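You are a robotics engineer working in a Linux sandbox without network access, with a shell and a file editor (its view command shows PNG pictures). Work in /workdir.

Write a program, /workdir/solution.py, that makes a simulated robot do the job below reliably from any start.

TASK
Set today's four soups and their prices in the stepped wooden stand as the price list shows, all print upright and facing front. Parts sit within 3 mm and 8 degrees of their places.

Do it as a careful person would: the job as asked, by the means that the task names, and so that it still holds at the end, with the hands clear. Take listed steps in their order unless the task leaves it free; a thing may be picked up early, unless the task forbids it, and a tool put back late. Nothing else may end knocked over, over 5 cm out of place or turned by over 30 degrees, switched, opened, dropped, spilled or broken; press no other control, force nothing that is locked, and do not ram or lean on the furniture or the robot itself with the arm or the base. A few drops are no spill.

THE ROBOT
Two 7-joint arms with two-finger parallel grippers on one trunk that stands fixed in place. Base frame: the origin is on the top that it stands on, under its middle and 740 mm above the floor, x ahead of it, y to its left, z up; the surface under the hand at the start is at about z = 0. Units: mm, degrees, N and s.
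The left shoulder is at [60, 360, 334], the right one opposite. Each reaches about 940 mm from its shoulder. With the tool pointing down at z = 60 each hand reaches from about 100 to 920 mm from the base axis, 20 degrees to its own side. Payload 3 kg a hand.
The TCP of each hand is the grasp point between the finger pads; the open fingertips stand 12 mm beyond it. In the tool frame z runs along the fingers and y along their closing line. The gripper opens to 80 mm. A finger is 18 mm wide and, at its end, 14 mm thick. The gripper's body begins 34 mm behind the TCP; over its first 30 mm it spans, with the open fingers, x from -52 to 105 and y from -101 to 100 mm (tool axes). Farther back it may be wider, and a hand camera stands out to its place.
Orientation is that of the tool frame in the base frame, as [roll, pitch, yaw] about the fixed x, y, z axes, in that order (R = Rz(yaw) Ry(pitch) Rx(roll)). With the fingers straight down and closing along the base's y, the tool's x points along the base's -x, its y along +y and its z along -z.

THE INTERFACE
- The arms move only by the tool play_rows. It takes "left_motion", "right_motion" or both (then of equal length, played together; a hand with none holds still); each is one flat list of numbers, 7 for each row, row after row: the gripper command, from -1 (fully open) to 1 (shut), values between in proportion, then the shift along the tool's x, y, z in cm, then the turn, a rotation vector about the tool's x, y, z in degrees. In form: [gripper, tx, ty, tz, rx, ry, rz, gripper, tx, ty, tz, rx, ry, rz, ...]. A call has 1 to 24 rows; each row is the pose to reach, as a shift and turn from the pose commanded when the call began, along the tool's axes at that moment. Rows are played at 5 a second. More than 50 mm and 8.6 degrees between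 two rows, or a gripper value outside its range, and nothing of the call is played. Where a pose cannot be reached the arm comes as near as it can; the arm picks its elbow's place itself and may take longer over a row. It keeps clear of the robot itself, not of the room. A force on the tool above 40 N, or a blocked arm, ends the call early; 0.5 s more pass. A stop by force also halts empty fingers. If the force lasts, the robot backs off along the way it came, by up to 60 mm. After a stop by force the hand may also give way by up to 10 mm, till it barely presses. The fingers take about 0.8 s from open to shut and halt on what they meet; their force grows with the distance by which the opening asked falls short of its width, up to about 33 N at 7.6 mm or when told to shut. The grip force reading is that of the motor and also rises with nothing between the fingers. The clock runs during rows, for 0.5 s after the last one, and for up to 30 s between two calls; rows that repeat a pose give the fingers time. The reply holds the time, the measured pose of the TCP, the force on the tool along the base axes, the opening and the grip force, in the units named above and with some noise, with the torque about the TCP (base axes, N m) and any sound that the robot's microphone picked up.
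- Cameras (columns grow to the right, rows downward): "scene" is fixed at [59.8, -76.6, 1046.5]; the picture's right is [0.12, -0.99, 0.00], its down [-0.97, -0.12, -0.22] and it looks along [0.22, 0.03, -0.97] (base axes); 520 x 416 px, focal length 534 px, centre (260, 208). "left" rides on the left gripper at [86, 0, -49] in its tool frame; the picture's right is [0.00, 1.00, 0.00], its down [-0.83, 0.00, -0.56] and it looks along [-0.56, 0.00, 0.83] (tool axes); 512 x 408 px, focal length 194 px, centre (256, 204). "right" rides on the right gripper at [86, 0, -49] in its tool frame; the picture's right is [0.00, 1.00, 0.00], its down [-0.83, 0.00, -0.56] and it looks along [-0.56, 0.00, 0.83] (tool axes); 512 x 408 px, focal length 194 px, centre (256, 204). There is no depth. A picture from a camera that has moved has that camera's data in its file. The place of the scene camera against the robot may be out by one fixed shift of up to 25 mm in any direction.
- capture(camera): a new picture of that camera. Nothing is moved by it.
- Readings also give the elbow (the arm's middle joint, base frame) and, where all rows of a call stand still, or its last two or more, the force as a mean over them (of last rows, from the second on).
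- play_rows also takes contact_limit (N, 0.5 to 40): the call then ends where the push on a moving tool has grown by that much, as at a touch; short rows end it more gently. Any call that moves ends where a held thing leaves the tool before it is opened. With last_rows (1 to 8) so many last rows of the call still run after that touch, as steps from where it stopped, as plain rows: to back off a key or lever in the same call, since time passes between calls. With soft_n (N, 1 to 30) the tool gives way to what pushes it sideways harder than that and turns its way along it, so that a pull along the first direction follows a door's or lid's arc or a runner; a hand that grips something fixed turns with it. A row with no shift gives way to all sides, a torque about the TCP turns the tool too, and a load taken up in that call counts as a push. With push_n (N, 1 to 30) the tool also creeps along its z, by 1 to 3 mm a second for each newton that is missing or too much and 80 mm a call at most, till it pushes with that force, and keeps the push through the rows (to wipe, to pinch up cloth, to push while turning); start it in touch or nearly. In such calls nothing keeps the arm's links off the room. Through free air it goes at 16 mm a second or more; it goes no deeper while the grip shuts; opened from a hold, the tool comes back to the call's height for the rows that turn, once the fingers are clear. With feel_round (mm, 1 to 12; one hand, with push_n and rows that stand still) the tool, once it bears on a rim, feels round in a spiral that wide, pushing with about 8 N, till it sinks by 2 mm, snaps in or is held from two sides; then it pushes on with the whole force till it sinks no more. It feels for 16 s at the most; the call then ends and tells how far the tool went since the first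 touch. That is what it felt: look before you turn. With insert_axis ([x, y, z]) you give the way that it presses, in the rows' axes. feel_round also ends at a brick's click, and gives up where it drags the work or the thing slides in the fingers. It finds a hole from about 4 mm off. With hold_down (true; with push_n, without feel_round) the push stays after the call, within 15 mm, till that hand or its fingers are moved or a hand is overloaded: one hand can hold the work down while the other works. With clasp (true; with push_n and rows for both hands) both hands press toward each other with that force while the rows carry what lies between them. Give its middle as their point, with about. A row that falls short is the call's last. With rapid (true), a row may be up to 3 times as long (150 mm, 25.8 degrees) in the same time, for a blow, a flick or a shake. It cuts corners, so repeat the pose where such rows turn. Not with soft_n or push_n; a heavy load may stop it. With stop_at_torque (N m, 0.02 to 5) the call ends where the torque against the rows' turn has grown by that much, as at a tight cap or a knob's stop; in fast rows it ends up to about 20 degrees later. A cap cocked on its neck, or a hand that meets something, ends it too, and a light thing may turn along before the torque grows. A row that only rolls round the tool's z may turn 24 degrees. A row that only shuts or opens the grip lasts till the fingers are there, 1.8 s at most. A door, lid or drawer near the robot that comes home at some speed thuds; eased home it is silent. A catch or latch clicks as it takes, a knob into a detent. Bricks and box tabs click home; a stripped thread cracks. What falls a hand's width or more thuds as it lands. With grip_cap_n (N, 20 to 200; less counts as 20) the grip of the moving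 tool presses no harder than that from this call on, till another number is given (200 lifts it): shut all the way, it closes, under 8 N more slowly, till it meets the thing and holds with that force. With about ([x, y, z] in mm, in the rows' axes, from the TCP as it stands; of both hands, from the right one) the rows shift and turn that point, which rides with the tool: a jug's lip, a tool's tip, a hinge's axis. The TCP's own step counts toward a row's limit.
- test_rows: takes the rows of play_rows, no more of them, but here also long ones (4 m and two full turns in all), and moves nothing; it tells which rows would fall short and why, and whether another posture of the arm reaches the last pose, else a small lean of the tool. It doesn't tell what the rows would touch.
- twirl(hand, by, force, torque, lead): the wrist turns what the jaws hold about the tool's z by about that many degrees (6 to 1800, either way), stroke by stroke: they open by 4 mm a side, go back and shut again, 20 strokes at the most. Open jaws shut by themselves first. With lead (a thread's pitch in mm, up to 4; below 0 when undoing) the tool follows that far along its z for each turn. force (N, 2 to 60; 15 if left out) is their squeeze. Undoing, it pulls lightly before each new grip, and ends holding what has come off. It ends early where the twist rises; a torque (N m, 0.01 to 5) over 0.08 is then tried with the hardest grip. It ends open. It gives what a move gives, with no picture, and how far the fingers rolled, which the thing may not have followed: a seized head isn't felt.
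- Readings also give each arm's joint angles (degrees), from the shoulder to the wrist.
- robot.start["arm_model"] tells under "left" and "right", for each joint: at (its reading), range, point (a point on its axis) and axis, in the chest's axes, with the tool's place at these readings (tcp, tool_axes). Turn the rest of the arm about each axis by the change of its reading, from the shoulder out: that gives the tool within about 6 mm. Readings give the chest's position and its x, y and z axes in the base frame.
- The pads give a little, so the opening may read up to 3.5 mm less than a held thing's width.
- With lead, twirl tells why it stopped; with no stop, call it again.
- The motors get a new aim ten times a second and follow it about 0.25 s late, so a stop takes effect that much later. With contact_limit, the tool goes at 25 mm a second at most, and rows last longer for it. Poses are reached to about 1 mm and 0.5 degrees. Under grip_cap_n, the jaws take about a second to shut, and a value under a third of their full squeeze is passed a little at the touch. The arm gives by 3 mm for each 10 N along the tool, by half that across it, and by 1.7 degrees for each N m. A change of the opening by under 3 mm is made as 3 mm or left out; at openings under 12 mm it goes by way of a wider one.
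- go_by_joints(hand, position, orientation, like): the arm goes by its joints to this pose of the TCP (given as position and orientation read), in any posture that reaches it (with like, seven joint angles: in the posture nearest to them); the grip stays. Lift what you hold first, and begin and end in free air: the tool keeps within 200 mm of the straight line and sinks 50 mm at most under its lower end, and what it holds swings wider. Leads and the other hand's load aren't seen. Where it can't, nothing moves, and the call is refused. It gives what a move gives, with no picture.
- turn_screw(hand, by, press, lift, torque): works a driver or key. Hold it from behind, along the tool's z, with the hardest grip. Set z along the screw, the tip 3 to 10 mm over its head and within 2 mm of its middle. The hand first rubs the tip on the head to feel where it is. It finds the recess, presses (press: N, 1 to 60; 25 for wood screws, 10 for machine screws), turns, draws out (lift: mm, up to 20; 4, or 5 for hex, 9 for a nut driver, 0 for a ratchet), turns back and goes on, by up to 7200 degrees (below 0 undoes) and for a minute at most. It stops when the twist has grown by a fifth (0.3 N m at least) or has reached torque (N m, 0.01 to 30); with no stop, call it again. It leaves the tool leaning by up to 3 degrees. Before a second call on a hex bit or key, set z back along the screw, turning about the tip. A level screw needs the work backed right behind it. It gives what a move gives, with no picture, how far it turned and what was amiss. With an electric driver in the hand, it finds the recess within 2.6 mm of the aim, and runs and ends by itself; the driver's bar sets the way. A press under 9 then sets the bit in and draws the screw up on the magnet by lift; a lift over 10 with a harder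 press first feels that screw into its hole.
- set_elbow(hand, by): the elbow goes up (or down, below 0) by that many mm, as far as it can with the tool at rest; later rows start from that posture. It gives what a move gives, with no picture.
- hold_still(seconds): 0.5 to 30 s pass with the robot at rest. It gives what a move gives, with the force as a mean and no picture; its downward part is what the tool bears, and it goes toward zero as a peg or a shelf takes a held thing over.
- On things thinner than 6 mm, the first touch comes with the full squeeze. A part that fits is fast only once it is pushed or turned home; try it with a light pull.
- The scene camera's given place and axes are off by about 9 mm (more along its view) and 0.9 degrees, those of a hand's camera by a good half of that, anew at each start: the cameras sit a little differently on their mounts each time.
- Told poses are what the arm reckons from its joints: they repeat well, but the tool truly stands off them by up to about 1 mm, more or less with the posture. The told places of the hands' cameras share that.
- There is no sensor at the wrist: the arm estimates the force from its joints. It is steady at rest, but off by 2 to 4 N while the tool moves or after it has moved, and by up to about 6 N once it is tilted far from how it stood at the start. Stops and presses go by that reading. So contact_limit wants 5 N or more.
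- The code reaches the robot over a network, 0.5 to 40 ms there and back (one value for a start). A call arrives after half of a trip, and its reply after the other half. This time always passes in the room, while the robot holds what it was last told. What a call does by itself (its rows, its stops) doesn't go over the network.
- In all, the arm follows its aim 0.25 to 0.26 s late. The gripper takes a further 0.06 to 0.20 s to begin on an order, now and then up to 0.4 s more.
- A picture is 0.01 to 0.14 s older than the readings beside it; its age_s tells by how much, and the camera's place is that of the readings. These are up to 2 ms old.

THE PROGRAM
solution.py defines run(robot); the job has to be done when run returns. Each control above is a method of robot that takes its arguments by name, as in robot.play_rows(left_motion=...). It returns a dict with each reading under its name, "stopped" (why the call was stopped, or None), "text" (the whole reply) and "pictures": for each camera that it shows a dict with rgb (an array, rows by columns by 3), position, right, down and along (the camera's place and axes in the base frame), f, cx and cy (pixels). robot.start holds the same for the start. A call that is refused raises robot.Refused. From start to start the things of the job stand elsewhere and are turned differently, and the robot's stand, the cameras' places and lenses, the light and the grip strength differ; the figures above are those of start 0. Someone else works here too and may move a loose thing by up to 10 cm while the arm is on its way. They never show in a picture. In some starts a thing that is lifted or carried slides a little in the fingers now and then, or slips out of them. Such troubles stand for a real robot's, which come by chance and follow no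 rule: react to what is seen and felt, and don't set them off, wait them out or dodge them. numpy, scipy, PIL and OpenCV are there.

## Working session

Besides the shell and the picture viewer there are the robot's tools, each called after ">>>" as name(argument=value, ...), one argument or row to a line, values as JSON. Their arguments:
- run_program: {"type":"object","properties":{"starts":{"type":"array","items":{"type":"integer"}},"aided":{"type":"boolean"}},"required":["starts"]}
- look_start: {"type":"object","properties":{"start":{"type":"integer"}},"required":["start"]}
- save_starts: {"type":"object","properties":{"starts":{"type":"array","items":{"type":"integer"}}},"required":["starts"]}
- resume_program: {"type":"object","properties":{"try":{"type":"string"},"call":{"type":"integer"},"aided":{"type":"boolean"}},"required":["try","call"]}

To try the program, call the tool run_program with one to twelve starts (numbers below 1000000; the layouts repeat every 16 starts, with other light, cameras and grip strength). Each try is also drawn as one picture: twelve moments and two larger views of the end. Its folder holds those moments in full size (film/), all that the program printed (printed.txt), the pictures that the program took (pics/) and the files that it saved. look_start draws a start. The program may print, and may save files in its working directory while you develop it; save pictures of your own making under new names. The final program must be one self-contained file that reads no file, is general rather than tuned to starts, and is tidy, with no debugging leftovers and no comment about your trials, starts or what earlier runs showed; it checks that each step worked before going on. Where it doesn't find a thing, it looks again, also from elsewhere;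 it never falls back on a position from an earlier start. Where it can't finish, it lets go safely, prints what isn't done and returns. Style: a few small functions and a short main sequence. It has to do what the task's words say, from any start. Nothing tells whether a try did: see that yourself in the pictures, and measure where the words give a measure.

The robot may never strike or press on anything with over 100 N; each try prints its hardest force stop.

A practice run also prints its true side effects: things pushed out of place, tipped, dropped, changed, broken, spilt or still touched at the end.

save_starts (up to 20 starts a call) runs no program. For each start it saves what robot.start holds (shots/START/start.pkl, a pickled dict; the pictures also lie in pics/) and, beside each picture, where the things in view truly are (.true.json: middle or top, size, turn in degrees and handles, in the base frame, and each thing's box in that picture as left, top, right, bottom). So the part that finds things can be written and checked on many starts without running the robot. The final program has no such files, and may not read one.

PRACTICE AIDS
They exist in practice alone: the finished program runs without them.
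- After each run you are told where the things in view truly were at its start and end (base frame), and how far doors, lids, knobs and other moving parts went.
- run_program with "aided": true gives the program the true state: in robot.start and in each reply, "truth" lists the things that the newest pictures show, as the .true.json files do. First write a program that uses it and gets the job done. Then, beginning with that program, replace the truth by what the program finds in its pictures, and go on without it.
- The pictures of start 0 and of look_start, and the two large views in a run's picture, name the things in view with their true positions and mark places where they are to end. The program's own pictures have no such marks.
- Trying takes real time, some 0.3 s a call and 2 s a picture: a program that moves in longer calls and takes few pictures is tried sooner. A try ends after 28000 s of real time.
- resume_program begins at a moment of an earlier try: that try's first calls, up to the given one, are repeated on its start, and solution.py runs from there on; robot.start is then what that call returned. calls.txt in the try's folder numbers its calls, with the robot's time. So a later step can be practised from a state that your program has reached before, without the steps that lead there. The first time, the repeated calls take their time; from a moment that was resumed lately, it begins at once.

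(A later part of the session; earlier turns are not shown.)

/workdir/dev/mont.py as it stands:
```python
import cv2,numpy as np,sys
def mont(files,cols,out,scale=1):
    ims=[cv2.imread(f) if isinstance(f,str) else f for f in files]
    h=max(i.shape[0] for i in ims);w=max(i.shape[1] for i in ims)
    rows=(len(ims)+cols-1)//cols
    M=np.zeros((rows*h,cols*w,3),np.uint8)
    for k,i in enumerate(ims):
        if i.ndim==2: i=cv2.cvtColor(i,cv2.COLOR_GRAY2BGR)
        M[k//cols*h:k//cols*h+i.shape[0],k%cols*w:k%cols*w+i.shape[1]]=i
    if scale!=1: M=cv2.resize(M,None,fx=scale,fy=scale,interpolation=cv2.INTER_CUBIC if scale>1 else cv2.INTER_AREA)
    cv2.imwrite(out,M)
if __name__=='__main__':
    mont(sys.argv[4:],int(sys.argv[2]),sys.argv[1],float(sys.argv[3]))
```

```bash
cd /workdir && cat src/g_rig.py src/h_survey.py
```

```text
# ------------------------------------------------------------------ moving

DOWN = np.diag([-1.0, 1, -1, 1])
FINGER_ROW = 38  # the fingertips reach up to this row below a picture's middle
TRAVEL_GAP = 12.0
TUCKED, ORDINARY = np.array([0, -30, 0, 120, 0, 75, 0]), np.array([150, 80, 70, 170, 70, 140, 200])


class Rig:
    """The robot with its latest readings, moved so that it keeps clear of what is known to be there."""

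    def __init__(self, robot, world):
        self.robot, self.world, self.reading = robot, world, robot.start
        self.arms = [Arm(name, robot.start) for name in ("right", "left")]
        self.random = np.random.default_rng(0)

    def call(self, control, **arguments):
        try:
            self.reading = getattr(self.robot, control)(**arguments)
        except self.robot.Refused as refusal:
            raise NoWay(f"{control} was refused: {refusal}")
        stopped = self.reading["stopped"]
        for arm in self.arms:
            arm.opening = round(self.reading[arm.name + "_opening"])
            if arm.load and (arm.opening < arm.load.width - 5 or "left the tool" in (stopped or "")):
                arm.load = None
                raise Trouble("a part slipped out of the fingers")
        return stopped

    def other(self, arm):
        return self.arms[arm is self.arms[0]]

    def joints(self, arm):
        return np.array(self.reading[arm.name + "_joint angles"])

    def tool(self, arm):
        return told_tool(self.reading, arm.name)

    def body(self, arm, q):
        """The balls around an arm in a posture."""
        return np.r_[arm.foot_balls, np.c_[arm.balls(arm.frames(q))[0], LINK_BALLS[:, 4]]]

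    def scene(self, arm, boxes, hand, other_posture=None):
        """What an arm carries and what it has to avoid; the other arm rests unless its posture is given."""
        other = self.other(arm)
        q = other.rest if other_posture is None else other_posture
        boxes = boxes + arm.foot_boxes + other.foot_boxes + [(other.tool(q) @ where, half) for where, half in other.hand()]
        return SimpleNamespace(boxes=stack(boxes), balls=np.r_[MAST_BALLS, self.body(other, q)], hand=stack(hand))

    def airspace(self, arm, hand, other_posture=None):
        """The scene for quick moves, which keep farther from everything."""
        scene = self.scene(arm, self.world.hazards(), hand, other_posture)
        scene.balls[:, 3] += 12
        return scene

    def hand_gaps(self, arm, tools, scene):
        """The room to spare around the hand at these tool poses."""
        poses, halves = tools[:, None] @ scene.hand[0], scene.hand[1]
        balls = np.r_[scene.balls, arm.foot_balls]
        to_balls = (point_gaps(balls[:, :3], poses, halves) - balls[:, 3:]).min((1, 2))
        return np.minimum(box_gaps(poses, halves, scene.boxes).min(1), to_balls)

    def link_gaps(self, arm, q, scene):
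        """The room to spare around the arm's links in these postures."""
        frames = arm.frames(q)
        middles, radii = arm.balls(frames), LINK_BALLS[:, 4]

        def to_balls(mine, others, sizes):
            return (norm(middles[:, mine, None] - others, axis=-1) - radii[mine, None] - sizes).min((1, 2))

        def to_hand(mine):
            gaps = point_gaps(middles[:, mine], frames[:, -1:] @ scene.hand[0], scene.hand[1])
            return (gaps - radii[mine, None]).min((1, 2))

        return np.min([(point_gaps(middles, *scene.boxes) - radii[:, None]).min((1, 2)),
                       to_balls(slice(None), scene.balls[:, :3], scene.balls[:, 3]) - 4,
                       to_balls(slice(11, None), arm.foot_balls[:, :3], arm.foot_balls[:, 3]),
                       to_balls(WRIST_BALLS, middles[:, None, UPPER_BALLS], radii[UPPER_BALLS]),
                       to_hand(UPPER_BALLS), to_hand(FORE_BALLS) + 10], 0)

    def gaps(self, arm, q, scene):
        return np.minimum(self.hand_gaps(arm, arm.frames(q)[:, -1], scene), self.link_gaps(arm, q, scene))

    def postures(self, arm, tool, scene, gap=TRAVEL_GAP):
        """The free postures for a tool pose, easiest first, with their costs."""
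        q = arm.postures(tool)
        q = q[arm.slack(q).min(1) > 3]
        if not len(q):
            return q, np.zeros(0)
        gaps = self.link_gaps(arm, q, scene)
        costs = arm.strain(q) + np.maximum(40 - gaps, 0)
        order = [i for i in np.argsort(costs) if gaps[i] > gap]
        return q[order], costs[order]

    def route(self, arm, goal, scene, plain):
        """Postures to pass on a free way to the goal posture: a plain way if possible, else one found by chance."""
        begin = self.joints(arm)
        need = min(TRAVEL_GAP if plain else 25, self.gaps(arm, [begin, goal], scene).min() - 0.5)

        def free(a, b):
            q = np.linspace(a, b, 3 + int(np.abs(b - a).max() / 3))
            return all(self.gaps(arm, q[first::4], scene).min() > need for first in (2, 0, 1, 3) if first < len(q))

        if plain and free(begin, goal):
            return [goal]
        trees = [(begin, [])], [(goal, [goal])]
        lifts = [arm.follow(q, shift(z=z) @ arm.tool(q)) for z in (70, 150) for q in (begin, goal) if plain]
        seeds = [path[-1] for path in lifts if path is not None]
        for count in range(600):
            guess = self.random.normal(begin + (goal - begin) * np.clip(self.random.uniform(-0.2, 1.2), 0, 1), 8 + count / 15)
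            guess += self.random.uniform() * (TUCKED - guess) * (TUCKED != 0)
            q = seeds[count] if count < len(seeds) else np.clip(guess, -ORDINARY, ORDINARY)
            if arm.slack(q).min() < 3 or self.gaps(arm, q, scene)[0] <= need:
                continue
            joined = [next((way + [q] for end, way in sorted(tree, key=lambda node: norm(node[0] - q))[:2]
                            if free(end, q)), None) for tree in trees]
            if all(joined):
                way = [begin] + joined[0] + joined[1][-2::-1]
                for i in range(len(way) - 2, 0, -1):
                    if len(way) > 3 and free(way[i - 1], way[i + 1]):
                        del way[i]
                return way[1:]
            for tree, way in zip(trees, joined):
                if way:
                    tree.append((q, way))
        raise NoWay(f"no free way for the {arm.name} arm")

    def hop(self, arm, a, b):
        """Go by the joints from posture a to b, in legs that keep the tool near a straight line."""
        places = arm.frames(np.linspace(a, b, 9))[:, -1, :3, 3]
        bow = norm(places - np.linspace(places[0], places[-1], 9), axis=1).max()
        if bow > 140 or places[:, 2].min() < places[::8, 2].min() - 35:
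            self.hop(arm, a, (a + b) / 2)
            return self.hop(arm, (a + b) / 2, b)
        tool = arm.tool(b)
        stopped = self.call("go_by_joints", hand=arm.name, position=tool[:3, 3].tolist(), like=b.tolist(),
                            orientation=Rotation.from_matrix(tool[:3, :3]).as_euler("xyz", degrees=True).tolist())
        if stopped:
            raise Trouble(stopped)

    def travel(self, arm, goal):
        """Bring the arm through free air into a posture, after the other one has made room."""
        other = self.other(arm)
        if goal is not arm.rest:
            self.rest(other)
        for tries_left in range(4, -1, -1):
            way = self.route(arm, goal, self.airspace(arm, arm.hand(), self.joints(other)), plain=tries_left == 4)
            try:
                for q in way:
                    self.hop(arm, self.joints(arm), q)
                return
            except NoWay:
                if not tries_left:
                    raise

    def rest(self, arm):
        if norm(self.tool(arm)[:3, 3] - arm.tool(arm.rest)[:3, 3]) > 30:
            self.travel(arm, arm.rest)

    def rows(self, arm, goal, stride):
        way = between(self.tool(arm), goal)
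        count = int(min(24, np.ceil(max(norm(way[:3]) / stride, norm(way[3:]) / 6, 1))))
        return [value for part in np.linspace(0, 1, count + 1)[1:]
                for value in (arm.command, *(way[:3] * part / 10).tolist(), *(way[3:] * part).tolist())]

    def slide(self, arm, goal, stride=30.0, **limits):
        """Move the tool straight to a pose; tells why it was stopped, if it was."""
        return self.call("play_rows", **{arm.name + "_motion": self.rows(arm, goal, stride)}, **limits)

    def can_slide(self, arm, goal):
        reply = self.robot.test_rows(**{arm.name + "_motion": self.rows(arm, goal, 30.0)})
        return "fall short" not in reply["text"]

    def grip(self, arm, opening):
        arm.command = float(1 - opening / 40)
        self.call("play_rows", **{arm.name + "_motion": [arm.command, 0, 0, 0, 0, 0, 0] * 2})

    def picture(self, arm):
        self.call("hold_still", seconds=0.5)
        shot = self.robot.capture(camera=arm.name)["pictures"][arm.name]
        view = View(shot, arm, self.tool(arm), np.concatenate([MAST_BALLS] + [self.body(a, self.joints(a)) for a in self.arms]))
        if self.world.settled:
            self.world.check_stand(view)
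        return view

    def viewpoints(self, arm, corners, worth, heading):
        """Free postures from which a hand's camera sees these rectangles, as (worth of the view, posture)."""
        stride = 1 + len(corners) // 20
        q, cameras = arm.lookouts[::stride], arm.lookout_tools[::stride] @ arm.mount @ arm.mount_error
        sharp = np.concatenate([sharpness(some, arm.focal, corners, FINGER_ROW) for some in np.array_split(cameras, 8)])
        liking = 1 / (1 + arm.strain(q) / 1000 + np.abs(q - self.joints(arm)).sum(1) / 2000)
        for view in self.world.views:
            liking[norm(cameras[:, :3, 3] - view.camera[:3, 3], axis=1) < 40] *= 0.5
        if heading is not None:
            liking *= cameras[:, :3, 0] @ turn(2, heading)[:3, 0] > 0.75
        bounds, screens = worth(sharp) * liking, self.world.screens() + arm.foot_boxes + self.other(arm).foot_boxes
        scene, found = self.airspace(arm, arm.hand()), [(0, None)]
        for batch in np.array_split(np.argsort(-bounds), len(q) // 50):
            if bounds[batch[0]] * 0.9 <= max(value for value, _ in found):
                break
            for i in batch[self.gaps(arm, q[batch], scene) > TRAVEL_GAP + 2]:
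                blocked = hidden(cameras[i, :3, 3], probes(corners).reshape(-1, 3), screens, np.r_[scene.balls, self.body(arm, q[i])])
                found.append((worth(sharp[i] * ~blocked.reshape(len(corners), -1).any(1)) * liking[i], q[i]))
        return found[1:]

    def look(self, corners, worth, least=0.0, arms=None, heading=None):
        """Take and keep the picture of these rectangles that is worth most, if one is worth more than least."""
        options = [(value, arm, q) for arm in arms or self.arms for value, q in self.viewpoints(arm, corners, worth, heading)]
        for value, arm, q in sorted(options, key=lambda option: -option[0])[:4]:
            if value > least:
                try:
                    self.travel(arm, q)
                except NoWay:
                    continue
                self.world.views.append(self.picture(arm))
                return self.world.views[-1]


# ------------------------------------------------------------------ looking around

def gain(have, need):
    """The worth of a view: how much nearer it brings rectangles to being seen as finely as needed."""
    before = np.minimum(np.array(have) / need, 1) ** 2
    return lambda sharp: np.maximum(np.minimum(sharp / need, 1) ** 2 - before, 0).sum(-1)


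def cover(rig, corners, need, count, least, arms=None):
    """Take up to count pictures, so that these rectangles are seen as finely as needed."""
    for _ in range(count if len(corners) else 0):
        have = np.max([view.sharpness(corners, rig.world.screens()) for view in rig.world.views] + [0 * corners[:, 0, 0]], 0)
        if not rig.look(corners, gain(have, need), least, arms):
            return


def table_patches(spots, half):
    return rectangles(np.array([shift(x, y, 18) for x, y in spots]).reshape(-1, 4, 4), (half, half))


def overlook(rig):
    """Take a few pictures of the whole table with each hand."""
    for arm in rig.arms:
        side = np.sign(arm.shoulder[1])
        cover(rig, table_patches(itertools.product(range(30, 720, 95), side * np.arange(-100, 720, 100)), 5), 0.4, 3, 2, [arm])


def calibrate(rig):
    """Fit the stand and the cameras' mounts together, in close pictures from all sides."""
    world = rig.world
    corners = rectangles(world.stand @ shift(z=50), STAND_HALF + 15)[None]
    for arm, heading in itertools.product(rig.arms, range(0, 360, 90)):
        rig.look(corners, gain([0], 1.0), 0.1, [arm], heading)
    for pockets, reaches in ((False, [12, 8, 5, 3]), (True, [2, 2, 2])):
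        world.stand, share = fit(world.stand, [20, 20, 0, 0, 0, 5], world.views, stand_model(pockets=pockets), reaches, rig.arms)
    if share < 0.7:
        raise Trouble("the stand was not seen clearly")


def study_list(rig):
    """Read the price list from close by."""
    world = rig.world
    for _ in range(3):
        view = rig.look(rectangles(world.board @ shift(y=135, z=5), (215, 115))[None], gain([0], 1.2))
        if view:
            board, share = fit(find_list(world.views), [20, 15, 20, 2, 5, 3], [view], list_model, [12, 8, 5, 3, 2, 2])
            if share > 0.65:
                world.board, world.wanted = board, read_list(view, board)
                return
    raise Trouble("the price list could not be read")


def take_stock(world):
    """Keep the parts that the pictures still show where they stood, and add those that they show elsewhere."""
    world.parts = [part for part in world.parts if part.is_there(world.views, world.screens(part))]
    world.parts += find_parts(world.views, world.screens())
    for part in world.parts:
        part.refit(world.views, world.screens(part))
        part.study(world.views, world.screens(part))


def coincide(a, b):
    way = inverse(a.pose) @ b.pose
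    return norm(way[:3, 3]) < 6 and np.abs(np.diag(way)).min() > 0.94


def read_parts(rig, parts):
    """Look at the fronts of these parts until all are legible or no viewpoint shows more."""
    world = rig.world
    for _ in range(30):
        faces = [face for part in parts if part in world.parts for face in part.unread()]
        view = faces and rig.look(np.array([face[0] for face in faces]), gain([face[1] for face in faces], LEGIBLE * 1.1), 0.1)
        if not view:
            return
        for part in list(world.parts):
            screens = world.screens(part)
            if view in clearest(world.views, part.pose[:3, 3], screens):
                if not part.has_its_colour([view], screens):
                    world.parts.remove(part)
                    continue
                part.refit(world.views, screens)
                part.study(world.views, screens)


def survey(rig):
    """Find and read the loose parts, and chart whatever else takes up room on the table."""
    world = rig.world
    take_stock(world)
    for _ in range(3):
        known = list(world.parts)
        spots = [(low + high) / 2 for low, high in tiles(world.unexplained(rig.arms), 30)]
        cover(rig, table_patches([spot for spot in spots if spot[0] < world.edges[0] - 150], 6), 0.7, 6, 0.5)
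        read_parts(rig, world.parts)
        take_stock(world)
        if world.parts == known:
            break
    world.clutter = [box(*np.transpose(tile), (0, PROP_HEIGHT)) for tile in tiles(world.unexplained(rig.arms), 50)]


def find_furniture(rig):
    """Find the stand, the list and the table's edges for the first time."""
    world = rig.world
    rig.look(rectangles(shift(560) @ turn(2, -90) @ turn(0, LIST_LEAN) @ shift(y=150), (330, 150))[None], gain([0], 1.0))
    world.stand, world.board = find_stand(world.views, bare_chart(world.views, (3, 13))), find_list(world.views)
    if world.stand is None or world.board is None:
        raise Trouble("the stand or the price list was not found")
    world.measure_table()
    calibrate(rig)
    study_list(rig)
    world.measure_table()


def find_stand_again(rig):
    world, model = rig.world, stand_model(rig.world.contents())
    rig.look(rectangles(world.stand @ shift(z=50), STAND_HALF + 60)[None], gain([0], 1.0))
    if fit(world.stand, [3, 3, 0, 0, 0, 1], world.views, model, [3, 2])[1] < 0.6:
        found = find_stand(world.views, bare_chart(world.views, (3, 13)))
        world.stand = world.stand if found is None else found
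    world.stand, share = fit(world.stand, [3, 3, 0, 0, 0, 1], world.views, stand_model(world.contents()), [3, 2])
    if share < 0.6:
        raise Trouble("the stand was not seen clearly")


def get_bearings(rig):
    """Look over the whole table afresh."""
    world = rig.world
    world.settled, world.views = False, []
    if not world.wanted:
        world.edges = None
    overlook(rig)
    if world.wanted:
        find_stand_again(rig)
    else:
        find_furniture(rig)
    world.settled = True
```

```bash
cd /workdir && cat src/i_plan.py src/j_handle.py src/k_job.py dev/hook_log.py
```

```text
# ------------------------------------------------------------------ choosing how to move a part

LEAST_GAP = 2.5
CARRY_HEIGHT = STAND_HEIGHT + TRAVEL_GAP + 4  # of a part's underside
TILTS = 0, 12, -12, 24, -24, 35, -35, 48, -48, 58, -58


def grasps(part, where, rough):
    """Yields the ways to hold a part that rests in this pose, easiest first.

    Rough ones close on it askew or rolled and let it turn between the pads; they only serve to get it out of a tight place.
    """
    up = np.abs(where[2, :3]).argmax()
    offsets = (0,) if up == part.half.argmax() else (0, 25, -25, 45, -45) if part.bar else (0, 7, -7)
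    options = itertools.product([axis for axis in range(3) if axis != up and part.half[axis] < 30], (0, 180), TILTS, (8, 1),
                                offsets,
                                (0, 15, -15, 30, -30, 45, -45)[:7 if rough else 1], (0, 11, -11, 20, -20)[:5 if rough else 1])
    for cost, across, flip, tilt, depth, offset, skew, roll in sorted(
            (40 * (across != 1) + 2 * abs(tilt) + 8 * (8 - depth) + abs(offset) + abs(skew) * (5 if part.bar else 2) + 12 * abs(roll),
             across, flip, tilt, depth, offset, skew, roll) for across, flip, tilt, depth, offset, skew, roll in options):
        side = unit(where[:3, across] * (1, 1, 0))
        level = pose(where[:3, 3], np.c_[np.cross(side, (0, 0, -1)), side, (0, 0, -1)]) @ turn(2, flip)
        tips = np.abs(turn(1, tilt)[2, :3]) @ (9, 0, TIP) + LEAST_GAP + 0.2
        point = level @ shift(offset, 0, -max(part.half[up] - depth, tips - part.half[up]))
        width, slant = 2 * part.half[across], np.radians(abs(skew))
        span = (width + 18 * np.sin(slant)) / np.cos(slant) if part.bar \
            else width * np.cos(slant) + 2 * part.half[3 - up - across] * np.sin(slant)
        yield SimpleNamespace(part=part, cost=cost, across=across, width=width, span=span + 0.35 * abs(roll),
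                              tool=point @ turn(2, skew) @ turn(0, roll) @ turn(1, tilt),
                              in_hand=inverse(point @ turn(1, tilt)) @ where, attitude=pose((0, 0, 0), where[:3, :3]))


def ways_up(tool, underside):
    """Lines of tool poses that raise a part for carrying: straight up, or out from under something."""
    top = CARRY_HEIGHT - underside
    yield [tool, shift(z=top) @ tool]
    for x, y in 50 * turn(2, np.arange(0, 360, 45))[:, :2, 0]:
        yield [shift(*step) @ tool for step in ((0, 0, 0), (0, 0, 14), (x, y, 30), (x, y, top))]


class Site:
    """The surroundings of a pose in which a part is taken or left."""

    def __init__(self, rig, part, where):
        self.rig, self.part, self.where = rig, part, where
        self.obstacles = rig.world.obstacles(part)
        poses, halves = stack(self.obstacles)
        near = point_gaps(where[None, :3, 3], poses, halves)[0] < 230
        self.near = poses[near], halves[near]

    def opening(self, tool, openings):
        """The first of these openings with which the hand has room here, and that room."""
        for opening in openings:
            poses, halves = stack(hand_boxes(opening))
            gaps = box_gaps(tool @ poses[None], halves, self.near)[0]
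            if gaps.min() > LEAST_GAP or gaps[FINGERS:].min() <= LEAST_GAP:
                break
        return opening, gaps.min()

    def lets_turn(self, held):
        """Whether the part has room to swing into the pose that the closing fingers give it."""
        poses = [shift(z=5) @ self.where @ twist(between(self.where, held) * part) for part in (0.3, 0.65, 1)]
        return self.where[2, 3] > 20 or box_gaps(np.array([poses]), np.tile(self.part.half, (3, 1)), self.near).min() > 1.5

    def approach(self, arm, tool, in_hand, openings):
        """How an arm gets down to this tool pose, and up again with the part; None if it can't."""
        rig = self.rig
        opening, gap = self.opening(tool, openings)
        if gap <= LEAST_GAP or not self.lets_turn(tool @ in_hand) \
                or any(arm is other and norm(between(tool, failed)) < 10 for other, failed in rig.world.failures):
            return None
        empty = rig.scene(arm, self.obstacles, hand_boxes(opening))
        postures, costs = rig.postures(arm, tool, empty, 8)
        if not len(postures) or rig.hand_gaps(arm, tool[None], empty)[0] <= LEAST_GAP:
            return None
        hand = hand_boxes(opening) + [(in_hand, self.part.half)]
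        loaded, high = rig.scene(arm, self.obstacles, hand), rig.airspace(arm, hand)
        for way in ways_up(tool, (tool @ in_hand)[2, 3] - np.abs((tool @ in_hand)[2, :3]) @ self.part.half):
            tools = np.concatenate([np.linspace(a, b, 8) for a, b in zip(way, way[1:])])
            tools = tools[tools[:, 2, 3] > tool[2, 3] + 13]
            if rig.hand_gaps(arm, tools[-1:], high)[0] > TRAVEL_GAP and rig.hand_gaps(arm, tools, loaded).min() > LEAST_GAP:
                for q, cost in list(zip(postures, costs))[:9:4]:
                    path = arm.follow(q, *way[1:])
                    if path is not None and rig.link_gaps(arm, path, loaded).min() > 8 and rig.gaps(arm, path[-1:], high)[0] > TRAVEL_GAP:
                        cost += arm.strain(path[-1]) / 3 + 12 * max(8 - gap, 0) + 4 * (openings[0] - opening) + 20 * (len(way) - 2)
                        return SimpleNamespace(where=self.where, way=way, posture=path[-1], opening=opening, cost=cost)

    def pick(self, arm, grasp):
        return self.approach(arm, grasp.tool, grasp.in_hand, grasp.span + np.array([16, 11, 7]))

    def put(self, arm, grasp):
        return self.approach(arm, self.where @ inverse(grasp.in_hand), grasp.in_hand, [grasp.width + 8])

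    def moves(self, step, holds):
        """Yields the arms and grasps, out of these holds, with which a step (pick or put) can be done here."""
        for grasp in holds:
            if self.opening(grasp.tool, [grasp.span + 7])[1] > LEAST_GAP:
                for arm in self.rig.arms:
                    if approach := step(self, arm, grasp):
                        yield SimpleNamespace(arm=arm, grasp=grasp, pick=approach, cost=grasp.cost + approach.cost)


def first(items, count=None):
    return next(iter(items), None) if count is None else list(itertools.islice(items, count))


def plan_move(rig, part, end):
    """The easiest way to carry a part to a pose in one plain grasp; None if there is none."""
    source, target, best = Site(rig, part, part.pose), Site(rig, part, end), None
    for grasp, arm in itertools.product(grasps(part, part.pose, False), rig.arms):
        if best and grasp.cost + 60 > best.cost:
            break
        if source.opening(grasp.tool, [grasp.span + 7])[1] > LEAST_GAP:
            put = target.put(arm, grasp)
            pick = put and source.pick(arm, grasp)
            if pick and not (best and best.cost < grasp.cost + pick.cost + put.cost):
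                best = SimpleNamespace(arm=arm, grasp=grasp, pick=pick, put=put, cost=grasp.cost + pick.cost + put.cost)
    return best


def free_spots(rig, part):
    """Spots on the table with room around them, roomiest and nearest to the part first."""
    spots = np.array(list(itertools.product(range(180, 560, 35), range(-560, 480, 35), [20])), float)
    poses, halves = stack(rig.world.obstacles(part)[1:] + rig.arms[0].foot_boxes + rig.arms[1].foot_boxes)
    tall = poses[:, 2, 3] + (np.abs(poses[:, 2, :3]) * halves).sum(1) > PROP_HEIGHT + 3
    room = (point_gaps(spots, poses, halves) - np.where(tall, 70, 25)).min(1) - part.half[0]
    costs = norm(spots - part.pose[:3, 3], axis=1) - 8 * np.minimum(room, 50)
    return [shift(*spots[i, :2]) for i in np.argsort(costs) if room[i] > 0]


def turns_needed(part, where):
    """How many quarter turns about the fingers' closing line it takes to bring a part upright."""
    up = where[2, :3]
    return (1, 2 if part.bar else 1, 0 if up[2] > 0 else 2)[np.abs(up).argmax()]


def ways_to_right(part):
    """Yields grasps, each with an attitude nearer to upright in which it can leave the part on the table."""
    for lean, grasp, sense in itertools.product((4, 13), grasps(part, part.pose, False), (1, -1)):
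        attitude = pose((0, 0, 0), part.pose[:3, :3]) @ turn(grasp.across, sense * (90 - lean * (not part.bar)))
        if turns_needed(part, attitude) < turns_needed(part, part.pose):
            poses, halves = stack(hand_boxes(grasp.width))
            poses = resting(shift(), part.half, attitude) @ inverse(grasp.in_hand) @ poses
            if (poses[:, 2, 3] - (np.abs(poses[:, 2, :3]) * halves).sum(1)).min() > LEAST_GAP:
                yield SimpleNamespace(**vars(grasp) | {"attitude": attitude})


def plan_relay(rig, part, holds, suits):
    """A way to set a part down on a free spot that suits, with one of these holds; None if there is none."""
    moves = sorted(first(Site(rig, part, part.pose).moves(Site.pick, holds), 8), key=lambda move: move.cost)
    for spot in free_spots(rig, part)[:60] if moves else ():
        options = []
        for yaw, move in itertools.product(range(0, 360, 60), moves):
            site = Site(rig, part, resting(spot @ turn(2, yaw), part.half, move.grasp.attitude))
            if put := site.put(move.arm, move.grasp):
                options.append((move.cost + put.cost, site, put, move))
        for _, site, put, move in sorted(options, key=lambda option: option[0]):
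            if suits(site):
                move.put = put
                return move


# ------------------------------------------------------------------ handling

TOUCH = 8.0  # N


@contextlib.contextmanager
def visit(rig, arm, approach):
    """Hover over a site, and be above it again afterwards; an approach that goes wrong is not tried again."""
    try:
        rig.travel(arm, approach.posture)
        try:
            yield
        finally:
            for tool in approach.way[1:]:
                if tool[2, 3] > rig.tool(arm)[2, 3] + 3:
                    rig.slide(arm, tool, 15)
    except Trouble:
        rig.world.failures.append((arm, approach.way[0]))
        raise


def lower(rig, arm, tools, short=0.0):
    """Go down along these poses until a touch, which may come up to short before the last one."""
    for tool in tools:
        if not rig.can_slide(arm, tool):
            raise NoWay(f"the {arm.name} arm cannot go down here")
        if rig.slide(arm, tool, 12, contact_limit=TOUCH) and rig.tool(arm)[2, 3] > tools[-1][2, 3] + short + 1.5:
            raise Trouble("the hand met something on its way down")


def take(rig, move):
    """Grip a part where a last picture shows it, and lift it."""
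    world, arm, grasp, part = rig.world, move.arm, move.grasp, move.grasp.part
    rig.grip(arm, move.pick.opening)
    with visit(rig, arm, move.pick):
        seen = copy.copy(part)
        share = seen.settle([rig.picture(arm)], world.screens(part))
        note("take", share, between(part.pose, seen.pose)[[0, 1, 5]])
        if share < 0.5 or not coincide(part, seen):
            raise Trouble("a part is no longer where it was")
        way = move.pick.way = [seen.pose @ inverse(part.pose) @ tool for tool in move.pick.way]
        lower(rig, arm, way[-2::-1])
        miss = between(rig.tool(arm), way[0])
        rig.grip(arm, 0)
        if abs(arm.opening - grasp.width) > 3:
            rig.grip(arm, move.pick.opening)
            raise Trouble("the fingers did not close on the part")
        grasp.in_hand = twist(miss * (1, 0, 1, 0, 1, 0)) @ grasp.in_hand
        arm.load, part.handled, world.views = grasp, True, []
        world.parts.remove(part)


def has_slid(rig, view):
    """Measure how the part sits between the fingers; tells whether that differs from what was thought."""
    arm, load = view.arm, view.arm.load
    held, free = rig.tool(arm) @ load.in_hand, np.arange(3) != load.across
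    seen, share = fit(held, np.r_[4 * free, 8 * ~free] + 0.3, [view], load.part.model([]), [6, 4, 2, 2])
    slide = between(held, seen)
    note("held", share, slide)
    if share > 0.6 and (norm(slide[:3]) > 1.5 or norm(slide[3:]) > 1.5):
        load.in_hand = inverse(rig.tool(arm)) @ seen
        return True


def let_go(rig, arm, opening):
    arm.load = None
    rig.grip(arm, opening)


def set_down(rig, arm, put):
    """Leave the held part on the table, and see how it stands."""
    world, part = rig.world, arm.load.part
    with visit(rig, arm, put):
        has_slid(rig, rig.picture(arm))
        lower(rig, arm, put.way[-2:0:-1] + [shift(z=-8) @ put.way[0]], 18)
        note("set", between(put.way[0], rig.tool(arm))[:3])
        let_go(rig, arm, put.opening)
    level = np.abs(put.where[2, :3]).argmax()
    lean = Rotation.align_vectors([0, 0, np.sign(put.where[2, level])], put.where[:3, level])[0]
    part.pose = resting(shift(*put.where[:2, 3]), part.half, pose((0, 0, 0), lean.as_matrix() @ put.where[:3, :3]))
    world.parts.append(part)
    world.views = [rig.picture(arm)]
    share = part.settle(world.views, world.screens(part), (8, 5, 3, 2))
    note("stands", share, between(put.where, part.pose))
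    if share < 0.6:
        raise Trouble("a part did not stay where it was set down")


def insert(rig, arm, put, place):
    """Seat the held part in its pocket, by feel if it meets the rim, and see that it sits there."""
    world, part = rig.world, arm.load.part
    with visit(rig, arm, put):
        view = rig.picture(arm)
        has_slid(rig, view)
        old = world.stand
        world.stand, share = fit(world.stand, [3, 3, 0, 0, 0, 1], [view], stand_model(world.contents()), [3, 2])
        seat = world.pocket(place) @ inverse(arm.load.in_hand)
        put.way = [seat @ inverse(put.way[0]) @ tool for tool in put.way]
        lower(rig, arm, put.way[-2:0:-1] + [shift(z=POCKET_DEPTH + 4) @ seat], 0)
        rig.picture(arm)
        lower(rig, arm, [shift(z=-5) @ seat], POCKET_DEPTH + 9)
        note("insert", share, between(old, world.stand)[[0, 1, 5]], between(world.pocket(place), rig.tool(arm) @ arm.load.in_hand))
        if rig.tool(arm)[2, 3] > seat[2, 3] + 2.5:
            rig.call("play_rows", **{arm.name + "_motion": [1, 0, 0, 0, 0, 0, 0] * 4}, push_n=TOUCH, feel_round=4,
                     insert_axis=(-rig.tool(arm)[2, :3]).tolist())
            note("felt", between(world.pocket(place), rig.tool(arm) @ arm.load.in_hand), rig.reading["stopped"][:80])
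        if rig.tool(arm)[2, 3] > seat[2, 3] + 4:
            raise Trouble("a part did not go into its pocket")
        let_go(rig, arm, put.opening)
        world.placed[place] = part
    seen, share = fit(world.pocket(place), [2, 2, 4, 2, 4, 2], [rig.picture(arm)], part.model(world.screens(part)), [4, 2, 2])
    note("seated", share, between(world.pocket(place), seen))


# ------------------------------------------------------------------ the job

READABLE = 0.55  # pixels a millimetre


def match(world):
    """The loose part for each empty pocket: one whose print agrees, else one not read yet, else none."""
    places = [place for place in world.wanted if place not in world.placed]
    scores = np.c_[np.full((len(places), len(world.parts)), -9.0), np.full((len(places),) * 2, -0.001)]
    for (row, place), (column, part) in itertools.product(enumerate(places), enumerate(world.parts)):
        if part.bar == (place[1] == 0):
            read = part.sharp[FRONT] > READABLE
            scores[row, column] = read and likeness(world.wanted[place], part.print) - (0.72 if part.bar else 0.975)
    return {places[row]: world.parts[column] for row, column in zip(*linear_sum_assignment(scores, maximize=True))
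            if column < len(world.parts)}


def stays_reachable(rig, part):
    """Whether a hand could still get at a part with all pockets filled."""
    if not part.reachable:
        full = copy.copy(rig)
        full.world = copy.copy(rig.world)
        full.world.parts = []
        full.world.placed = {place: Part(BLOCK if place[1] else BAR, None) for place in rig.world.wanted}
        part.reachable = bool(first(Site(full, part, part.pose).moves(Site.pick, grasps(part, part.pose, False))))
    return part.reachable


def relay(rig, part, end):
    """Set a part down in the open, nearer to upright, where it can be read and taken on to a pose."""
    onward = first(Site(rig, part, end).moves(Site.put, grasps(part, end, False)), 4)

    def suits(site):
        if turns_needed(part, site.where):
            return True
        front = rectangles(site.where @ part.faces[FRONT], part.half[::2])[None]
        return (not onward or any(site.put(move.arm, move.grasp) for move in onward)) and (
            part.sharp[FRONT] > READABLE or any(value > 0.6 for arm in rig.arms for value, _ in rig.viewpoints(arm, front, gain([0], 1), None)))

    move = plan_relay(rig, part, ways_to_right(part), suits) or plan_relay(rig, part, grasps(part, part.pose, True), suits)
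    if move:
        note("relay", move.arm.name, part.pose[:3, 3], move.put.where[:3, 3], move.cost, move.put.cost)
        take(rig, move)
        set_down(rig, move.arm, move.put)
        read_parts(rig, [part])
    return move


def advance(rig, matches):
    """Make the next move towards filling the stand, from its lowest step up and from the mast outwards."""
    world = rig.world
    place = min(matches, key=lambda place: (place[0], norm(world.pocket(place)[:2, 3])))
    part = matches[place]
    for other, end in sorted(matches.items()):
        if end is not part and not stays_reachable(rig, end) and relay(rig, end, world.pocket(other)):
            return
    ready = part.sharp[FRONT] > READABLE and part.sharp[BOTTOM] and not turns_needed(part, part.pose)
    if move := ready and plan_move(rig, part, world.pocket(place)):
        note("==", place, move.arm.name, part.pose[:2, 3], move.cost, likeness(world.wanted[place], part.print))
        take(rig, move)
        return insert(rig, move.arm, move.put, place)
    near = sorted(matches, key=lambda other: norm(matches[other].pose[:3, 3] - part.pose[:3, 3]))
    if not any(relay(rig, matches[other], world.pocket(other)) for other in near[:3]):
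        raise Trouble("no hand can get at a part")


def fill_stand(rig):
    for _ in range(60):
        matches = match(rig.world)
        if not matches:
            return
        advance(rig, matches)


def free_hands(rig):
    """Set down whatever a hand still holds."""
    for arm in rig.arms:
        part = arm.load and arm.load.part
        for spot in free_spots(rig, part) if part else ():
            for yaw in range(0, 360, 60):
                put = arm.load and Site(rig, part, resting(spot @ turn(2, yaw), part.half, arm.load.attitude)).put(arm, arm.load)
                if put:
                    set_down(rig, arm, put)


def run(robot):
    rig = Rig(robot, World())
    rows = [float(value) for k in range(1, 5) for value in (-1, 2 * k, 0, -4 * k, 0, 0, 0)]
    rig.call("play_rows", left_motion=rows, right_motion=rows)
    for _ in range(8):
        try:
            rig.world.settled = False
            free_hands(rig)
            get_bearings(rig)
            survey(rig)
            fill_stand(rig)
            break
        except Trouble as trouble:
            print("Looking again:", trouble)
    for arm in rig.arms:
        rig.rest(arm)
    print("Empty:", [place for place in rig.world.wanted if place not in rig.world.placed])

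import pickle, time, traceback
OUT=[]; SHOTS=[]; RIG=[]
def note(tag,*a):
    f=lambda v: np.round(v,1 if np.ndim(v) else 2).tolist() if isinstance(v,(np.ndarray,float,np.floating,list)) else v
    OUT.append('%4d %3d '%(RIG[0].reading['time'],len(SHOTS))+tag+' '+' '.join(str(f(v)) for v in a))
    open('notes.txt','a').write(OUT[-1]+'\n')
_run=run; _Rig=Rig
class Rig(_Rig):
    def __init__(s,*a): _Rig.__init__(s,*a); RIG.append(s)
def _init(self,*a):
    Exception.__init__(self,*a); r=RIG[0]
    note('!!'+type(self).__name__,str(a[0])[:200],*[r.tool(x)[:3,3].round() for x in r.arms],[f.name for f in traceback.extract_stack()[-6:-1] if f.name[0]!='<'].__repr__())
Trouble.__init__=_init
_survey=survey
def survey(rig):
    _survey(rig); w=rig.world; M=match(w)
    note('survey','parts',len(w.parts),'matched',len(M),'of',len(w.wanted)-len(w.placed),'clutter',len(w.clutter),'unread',sum(p.sharp[0]<=READABLE for p in w.parts),
         'lying',*[np.r_[p.pose[:3,3],p.pose[2,:3]] for p in w.parts if p.pose[2,2]<.9],'cpu',round(time.process_time()))
    STATES.append(dict(n=len(SHOTS),stand=w.stand,clutter=w.clutter,placed=list(w.placed),parts=[(p.bar,p.pose,p.sharp.copy(),p.print) for p in w.parts]))
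STATES=[]
def run(robot):
    t0=time.time()
    class R:
        Refused=robot.Refused; start=robot.start
        def __getattr__(s,k): return getattr(robot,k)
        def capture(s,camera):
            rig=RIG[0]; world=rig.world
            r=robot.capture(camera=camera); a=[a for a in rig.arms if a.name==camera][0]
            SHOTS.append(dict(r['pictures'][camera],name=camera,tool=rig.tool(a),q=[rig.joints(x) for x in rig.arms],opening=a.opening,truth=r.get('truth',[]),
               load=a.load and (a.load.part.bar,a.load.in_hand,a.load.across,a.load.width),stand=world.stand,contents=world.contents(),placed=list(world.placed)))
            return r
    try:
        _run(R())
    finally:
        rig=RIG[0]; world=rig.world
        print('real',round(time.time()-t0),'cpu',round(time.process_time()),'pics',len(SHOTS))
        pickle.dump(dict(shots=SHOTS,states=STATES,start=dict(robot.start),stand=world.stand,board=world.board,edges=world.edges,clutter=world.clutter,wanted=world.wanted,
            mounts={a.name:a.mount_error for a in rig.arms},parts=[(p.bar,p.pose,p.sharp,p.print) for p in world.parts]),open('log.pkl','wb'))
```

View /workdir/start0/pics/000_scene.png

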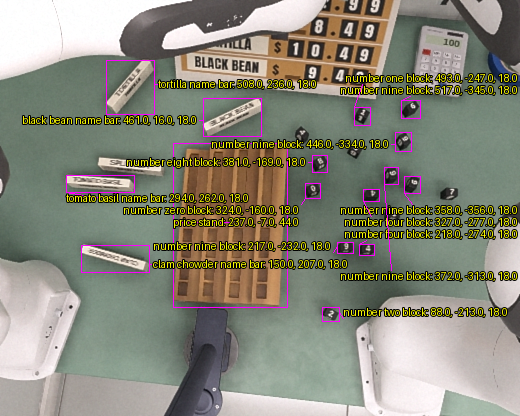

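```bash
cd /workdir && cat dev/ld.py && cat dev/t37.py && cat dev/hook_ref.py | head -70 && ls runs | tail -12 && cat mk.sh
```

```text
import sys,glob,pickle,time; sys.path.insert(0,'/workdir/dev')
import numpy as np,cv2
from mont import mont
np.set_printoptions(suppress=True,precision=2,linewidth=170)
def load_src():
    import types
    m=types.ModuleType('m'); 
    for f in sorted(glob.glob('/workdir/src/*.py')): exec(compile(open(f).read(),f,'exec'),m.__dict__)
    return m
m=load_src(); globals().update({k:v for k,v in m.__dict__.items() if not k.startswith('__')})
def data(path):
    d=pickle.load(open(path,'rb')); arms={h:Arm(h,d['start']) for h in('left','right')}; V=[]
    for s in d['log']:
        if s['name']!='scene':
            b=np.r_[MAST_BALLS,arms['left'].foot_balls,arms['right'].foot_balls]
            v=View(s,arms[s['name']],s['tool'],b); v.tag=s['tag']; v.raw=s['rgb']; V.append(v)
    return d,arms,V
def tpose(t): return shift(*t['centre'])@turn(2,t['yaw'])
def xyy(T): return np.r_[T[:3,3],np.degrees(np.arctan2(T[1,0],T[0,0]))]
def rectv(v,T,w,h,s,img=None):
    a,b=np.meshgrid((np.arange(int(w*s))+.5)/s-w/2,h/2-(np.arange(int(h*s))+.5)/s)
    p=v.project(apply(T,np.stack([a,b,0*a],-1))).astype(np.float32)
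    return cv2.remap(v.raw[...,::-1].copy() if img is None else img,p[...,0],p[...,1],cv2.INTER_CUBIC)
def cached(s):
    d,arms,V=data(f'/workdir/runs/006_start{s}/log.pkl'); T,me=pickle.load(open('/workdir/dev/cal.pkl','rb'))[s]
    for h in arms: arms[h].mount_error=me[h]
    return d,arms,V,T
def survey_log(path):
    d=pickle.load(open(path+'/log.pkl','rb'))
    class R: start=d['start']
    w=World(); rig=Rig(R,w); A={a.name:a for a in rig.arms}
    for h in A: A[h].mount_error=d['mounts'][h]
    for s in d['shots']:
        A[s['name']].opening=s['opening']
        v=View(s,A[s['name']],s['tool'],np.concatenate([MAST_BALLS]+[rig.body(a,q) for a,q in zip(rig.arms,s['q'])])); v.raw=s['rgb']; w.views.append(v)
    for a in rig.arms: a.opening=80.
    w.stand,w.board,w.edges,w.clutter,w.wanted=[d[k] for k in('stand','board','edges','clutter','wanted')]
    for bar,P,sh,pr in d['parts']:
        p=Part(BAR if bar else BLOCK,P); p.sharp,p.print=sh,pr; w.parts.append(p)
    return d,rig,w
def draw_world(w,truth=(),bg=None):
    if bg is None: bg=bare_chart(w.views,(3,13))
    im=cv2.cvtColor(np.uint8(60+195*bg.T[::-1,::-1]).copy(),cv2.COLOR_GRAY2BGR)
    px=lambda p:np.int32(np.c_[799-(p[:,1]+800)/2,449-(p[:,0]+100)/2])
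    def dr(b,c):
        pts=apply(b[0],b[1]*np.array(list(m.itertools.product((-1,1),repeat=3)))); cv2.polylines(im,[cv2.convexHull(px(pts))],True,c,1)
    for b in w.clutter: dr(b,(255,120,0))
    for p in w.parts:
        dr(p.box,(0,160,0)); a=px(apply(p.pose,[(0,0,0),(0,-30,0)])); cv2.line(im,tuple(map(int,a[0])),tuple(map(int,a[1])),(0,0,255))
        cv2.putText(im,'%.1f'%p.sharp[0],tuple(map(int,a[0]+(8,-6))),0,.35,(200,0,200))
    return im
def worlds():
    start,W=pickle.load(open('/workdir/dev/worlds.pkl','rb'))
    class R: pass
    R.start=start; rig=Rig(R,World()); 
    def get(s):
        d=W[s]; w=World(); rig.world=w
        w.stand,w.board,w.edges,w.clutter,w.wanted=[d[k] for k in('stand','board','edges','clutter','wanted')]
        for bar,P,sh,pr,l in d['parts']:
            p=Part(BAR if bar else BLOCK,P); p.sharp,p.print,p.name=sh.copy(),pr,l; w.parts.append(p)
        return w
    return rig,get
def exec_log(path):
    d=pickle.load(open(path+'/log.pkl','rb'))
    class R: start=d['start']
    w=World(); rig=Rig(R,w); A={a.name:a for a in rig.arms}
    for h in A: A[h].mount_error=d['mounts'][h]
    w.stand,w.board,w.edges,w.clutter,w.wanted=[d[k] for k in('stand','board','edges','clutter','wanted')]
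    def view(i):
        s=d['shots'][i]; a=A[s['name']]; a.opening=s['opening']
        if a.red_gain is None and i!=(j:=[k for k,x in enumerate(d['shots']) if x['name']==s['name']][0]): view(j); a.opening=s['opening']
        L=s['load']; a.load=L and m.SimpleNamespace(part=Part(BAR if L[0] else BLOCK,s['tool']@L[1]),in_hand=L[1],across=L[2] if len(L)>2 else 1,width=L[3] if len(L)>2 else 16)
        v=View(s,a,s['tool'],np.concatenate([MAST_BALLS]+[rig.body(a,q) for a,q in zip(rig.arms,s['q'])])); v.raw=s['rgb']; v.s=s; v.held=a.load; a.load=None
        return v
    return d,rig,w,view
def overlay(v,sets,crop=(156,60,356,360),z=3,gain=1.6):
    x0,y0,x1,y1=crop
    im=cv2.resize(np.uint8(np.clip(255*(v.raw[y0:y1,x0:x1,::-1]/255.)**(1/gain),0,255)),None,fx=z,fy=z,interpolation=cv2.INTER_CUBIC)
    for pts,c in sets:
        for p in v.project(pts):
            q=(p+0.5-(x0,y0))*z-0.5
            if abs(q).max()<5000: cv2.circle(im,tuple(np.int32(q*16)),16,c,-1,cv2.LINE_AA,4)
    return im
# offline sequencing with ideal handling
from ld import *
rig,get=worlds()
ops=[]
def take(rig,mv):
    mv.arm.load=mv.grasp; rig.world.parts.remove(mv.grasp.part); ops.append('%s%d'%(mv.arm.name[0],mv.cost))
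def set_down(rig,arm,put):
    p=arm.load.part; arm.load=None; ops[-1]+='>R%s%s'%(p.pose[:2,3].round().astype(int),put.where[:2,3].round().astype(int)); p.pose=put.where; rig.world.parts.append(p); p.reachable=False
def insert(rig,arm,put,place):
    rig.world.placed[place]=arm.load.part; arm.load=None; ops[-1]+='>%d%d'%place
def read_parts(rig,parts):
    for p in parts: p.sharp[:]=1
m.take,m.set_down,m.insert,m.read_parts=take,set_down,insert,read_parts; m.note=lambda *a:None; m.likeness=lambda a,b:1
for s in map(int,sys.argv[1:]):
    w=get(s); w.parts=[p for p in w.parts if p.pose[0,3]<640]; rnd=np.random.default_rng(s); t0=time.time(); ops.clear()
    w.clutter=[(shift(*c[0][:2,3],26),np.r_[c[1][:2],26]) for c in w.clutter if c[0][0,3]>540]
    need=[p for p in w.parts if not (abs(xyy(p.pose)[3]+90)<6 and min(norm(p.pose[:2,3]-x) for x in((291,-320),(346,-430),(291,-220),(346,-330),(346,-380),(291,-270)))<5) and not (p.bar and abs(p.pose[0,3]-335)<3)]
    rnd.shuffle(need); M={}
    for place in sorted(w.wanted):
        c=[p for p in need if p.bar==(place[1]==0)]
        if c: need.remove(c[0]); M[place]=c[0]
    m.match=lambda w:{k:v for k,v in M.items() if k not in w.placed}
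    try: m.fill_stand(rig)
    except Trouble as e: ops.append('FAIL '+str(e))
    print(s,'%.0fs'%(time.time()-t0),len(w.placed),' '.join(ops),flush=True)

import pickle
def run(robot):
    rig=Rig(robot,World()); w=rig.world
    w.hazards=lambda: walls(695, -560, 545) + MAST_BOXES + [slab(110), box((470, FAR), (-FAR, FAR), (0, 290))]
    rows = [float(value) for k in range(1, 5) for value in (-1, 2 * k, 0, -4 * k, 0, 0, 0)]
    rig.call("play_rows", left_motion=rows, right_motion=rows)
    for a in rig.arms: rig.rest(a)
    D=[]
    for arm in rig.arms[::-1]:
        rig.rest(rig.other(arm)); sc=rig.airspace(arm,arm.hand()); s=np.sign(arm.shoulder[1])
        for z in (160,260):
          for k,x in enumerate((340,260,180)):
            line=''
            for y in (150,75,0,-75,-150,-225,-300)[::1-2*(k%2)]:
                Q,c=rig.postures(arm,shift(x,s*y,z)@DOWN,sc)
                if not len(Q): r='.'
                else:
                    try:
                        a=rig.joints(arm)
                        for q in rig.route(arm,Q[0],rig.airspace(arm,arm.hand(),rig.joints(rig.other(arm))),True): rig.hop(arm,rig.joints(arm),q)
                        r='+'
                    except NoWay as e: r='N' if 'refused' in str(e) else '?'
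                    D.append((arm.name,a,Q[0],r=='+',rig.joints(arm)))
                line=line+r if k%2==0 else r+line
            print(arm.name,z,x,line)
    pickle.dump((dict(robot.start),D),open('ref.pkl','wb'))
013_start62
013_start63
014_start54
015_start5
016_start5
017_start5
018_start4
018_start5
019_start5
020_start5
021_start5
022_start5
cat src/*.py dev/hook_log.py > solution.py; python -c "import solution"
```

```bash
cd /workdir && for r in 018_start4 018_start5; do echo $r; grep -v NoWay runs/$r/notes.txt | cut -c1-190 | head -50; done; grep NoWay runs/018_start5/notes.txt | cut -c1-260 | head -5
```

```text
018_start4
 525  46 survey parts 20 matched 16 of 18 clutter 39 unread 0 lying cpu 124
 525  46 == (0, 2) right [452.0, -510.3] 34.73 1.0
 567  47 take 1.0 [0.4, 0.2, -2.2]
 581  48 held 0.83 [1.8, -0.0, -0.3, 0.0, -1.5, 0.0]
 588  49 insert 0.92 [-0.1, -0.4, 0.0] [0.4, 0.1, 7.2, -0.1, 0.1, -0.1]
 591  49 felt [2.9, -0.0, -1.1, 0.0, -0.9, 0.2] stopped in row 4 (right hand): it sank and bears again, or is held from two side
 596  50 seated 0.8 [-0.0, 0.2, -0.1, -0.0, 1.5, -0.3]
 596  50 relay right [540.7, -310.6, 18.0] [460.0, -455.0, 18.0] 151.54 9.97
 602  51 take 1.0 [0.2, 0.0, 1.6]
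 616  52 held 0.89 [-0.0, 1.8, -0.2, -1.7, 0.0, -0.0]
 622  52 set [0.4, -0.6, 0.3]
 627  53 stands 0.86 [0.3, 0.4, -0.0, -0.0, 0.0, 0.1]
 627  53 == (0, 3) right [459.8, -454.5] 34.88 1.0
 632  54 take 1.0 [-0.4, -0.4, 0.8]
 645  55 held 0.91 [1.8, 0.1, -0.7, 0.0, -1.6, -0.0]
 652  56 insert 0.97 [-0.0, 0.3, -0.1] [0.3, 0.4, 7.9, 0.2, -0.1, 0.1]
018_start5
 411  33 survey parts 21 matched 17 of 18 clutter 38 unread 0 lying cpu 82
 411  33 == (0, 0) left [263.5, 209.8] 181.72 0.98
 445  34 take 1.0 [0.1, 0.1, -0.0]
 462  35 held 0.9 [-0.2, -0.0, -0.9, 0.0, 0.7, -0.1]
 471  35 set [0.1, 0.7, 0.1]
 478  36 stands 0.37 [-3.5, -5.7, -0.0, -0.0, -0.0, 2.3]
 478  36 !!Trouble a part did not stay where it was set down [233.0, -360.0, 975.0] [313.0, 329.0, 153.0] ['run', 'run', 'free_hands', 'set_down']
 656  49 survey parts 21 matched 17 of 18 clutter 38 unread 0 lying cpu 138
 656  49 == (0, 0) right [258.9, 351.9] 229.76 0.98
 692  50 take 0.96 [0.6, 0.4, -0.1]
 721  51 held 0.86 [0.4, -0.1, -0.3, 0.1, -0.2, 0.1]
 727  51 set [-0.5, -0.3, 0.3]
 732  52 stands 1.0 [0.1, -0.7, -0.0, -0.0, -0.0, 0.1]
 824  60 survey parts 21 matched 17 of 18 clutter 37 unread 0 lying cpu 186
 824  60 == (0, 0) right [250.7, 350.5] 249.36 0.98
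 857  61 take 1.0 [0.5, 0.1, -0.5]
 888  62 held 1.0 [1.9, -0.3, -0.6, 0.1, -0.1, 0.2]
 894  62 set [-0.1, 0.6, 0.1]
 899  63 stands 1.0 [1.2, 0.2, -0.0, -0.0, 0.0, -0.1]
 994  72 survey parts 21 matched 17 of 18 clutter 37 unread 0 lying cpu 236
 994  72 == (0, 0) left [248.8, 349.6] 250.14 0.98
1025  73 take 1.0 [-0.3, -0.2, 0.3]
1032  73 !!Trouble the hand met something on its way down [233.0, -360.0, 975.0] [277.0, 298.0, 48.0] ['run', 'fill_stand', 'advance', 'take', 'lower']
1170  83 survey parts 21 matched 17 of 18 clutter 40 unread 0 lying cpu 298
1170  83 == (0, 0) right [248.9, 352.5] 278.76 0.98
1208  84 take 0.98 [0.7, -0.1, -0.0]
1303  93 survey parts 21 matched 17 of 18 clutter 38 unread 0 lying cpu 348
1303  93 == (0, 0) right [248.6, 352.4] 283.96 0.98
1335  94 take 0.98 [0.6, -0.7, -0.2]
1343  94 !!Trouble the hand met something on its way down [255.0, 353.0, 48.0] [232.0, 360.0, 975.0] ['run', 'fill_stand', 'advance', 'take', 'lower']
1463 104 survey parts 21 matched 17 of 18 clutter 38 unread 0 lying cpu 399
1463 104 == (0, 0) right [235.2, 354.5] 286.5 0.97
1495 105 take 0.96 [0.6, -0.0, -0.0]
 177  21 !!NoWay go_by_joints was refused: it found no way there; nothing moved [234.0, -359.0, 975.0] [611.0, -39.0, 689.0] ['look', 'travel', 'hop', 'hop', 'call']
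 179  21 !!NoWay go_by_joints was refused: it found no way there; nothing moved [234.0, -359.0, 975.0] [399.0, -201.0, 504.0] ['read_parts', 'look', 'travel', 'hop', 'call']
 181  21 !!NoWay go_by_joints was refused: it found no way there; nothing moved [234.0, -359.0, 975.0] [555.0, -120.0, 487.0] ['read_parts', 'look', 'travel', 'hop', 'call']
 182  21 !!NoWay go_by_joints was refused: it found no way there; nothing moved [233.0, -360.0, 975.0] [434.0, -315.0, 336.0] ['read_parts', 'look', 'travel', 'hop', 'call']
 183  21 !!NoWay go_by_joints was refused: it found no way there; nothing moved [233.0, -359.0, 975.0] [226.0, -345.0, 433.0] ['read_parts', 'look', 'travel', 'hop', 'call']
```

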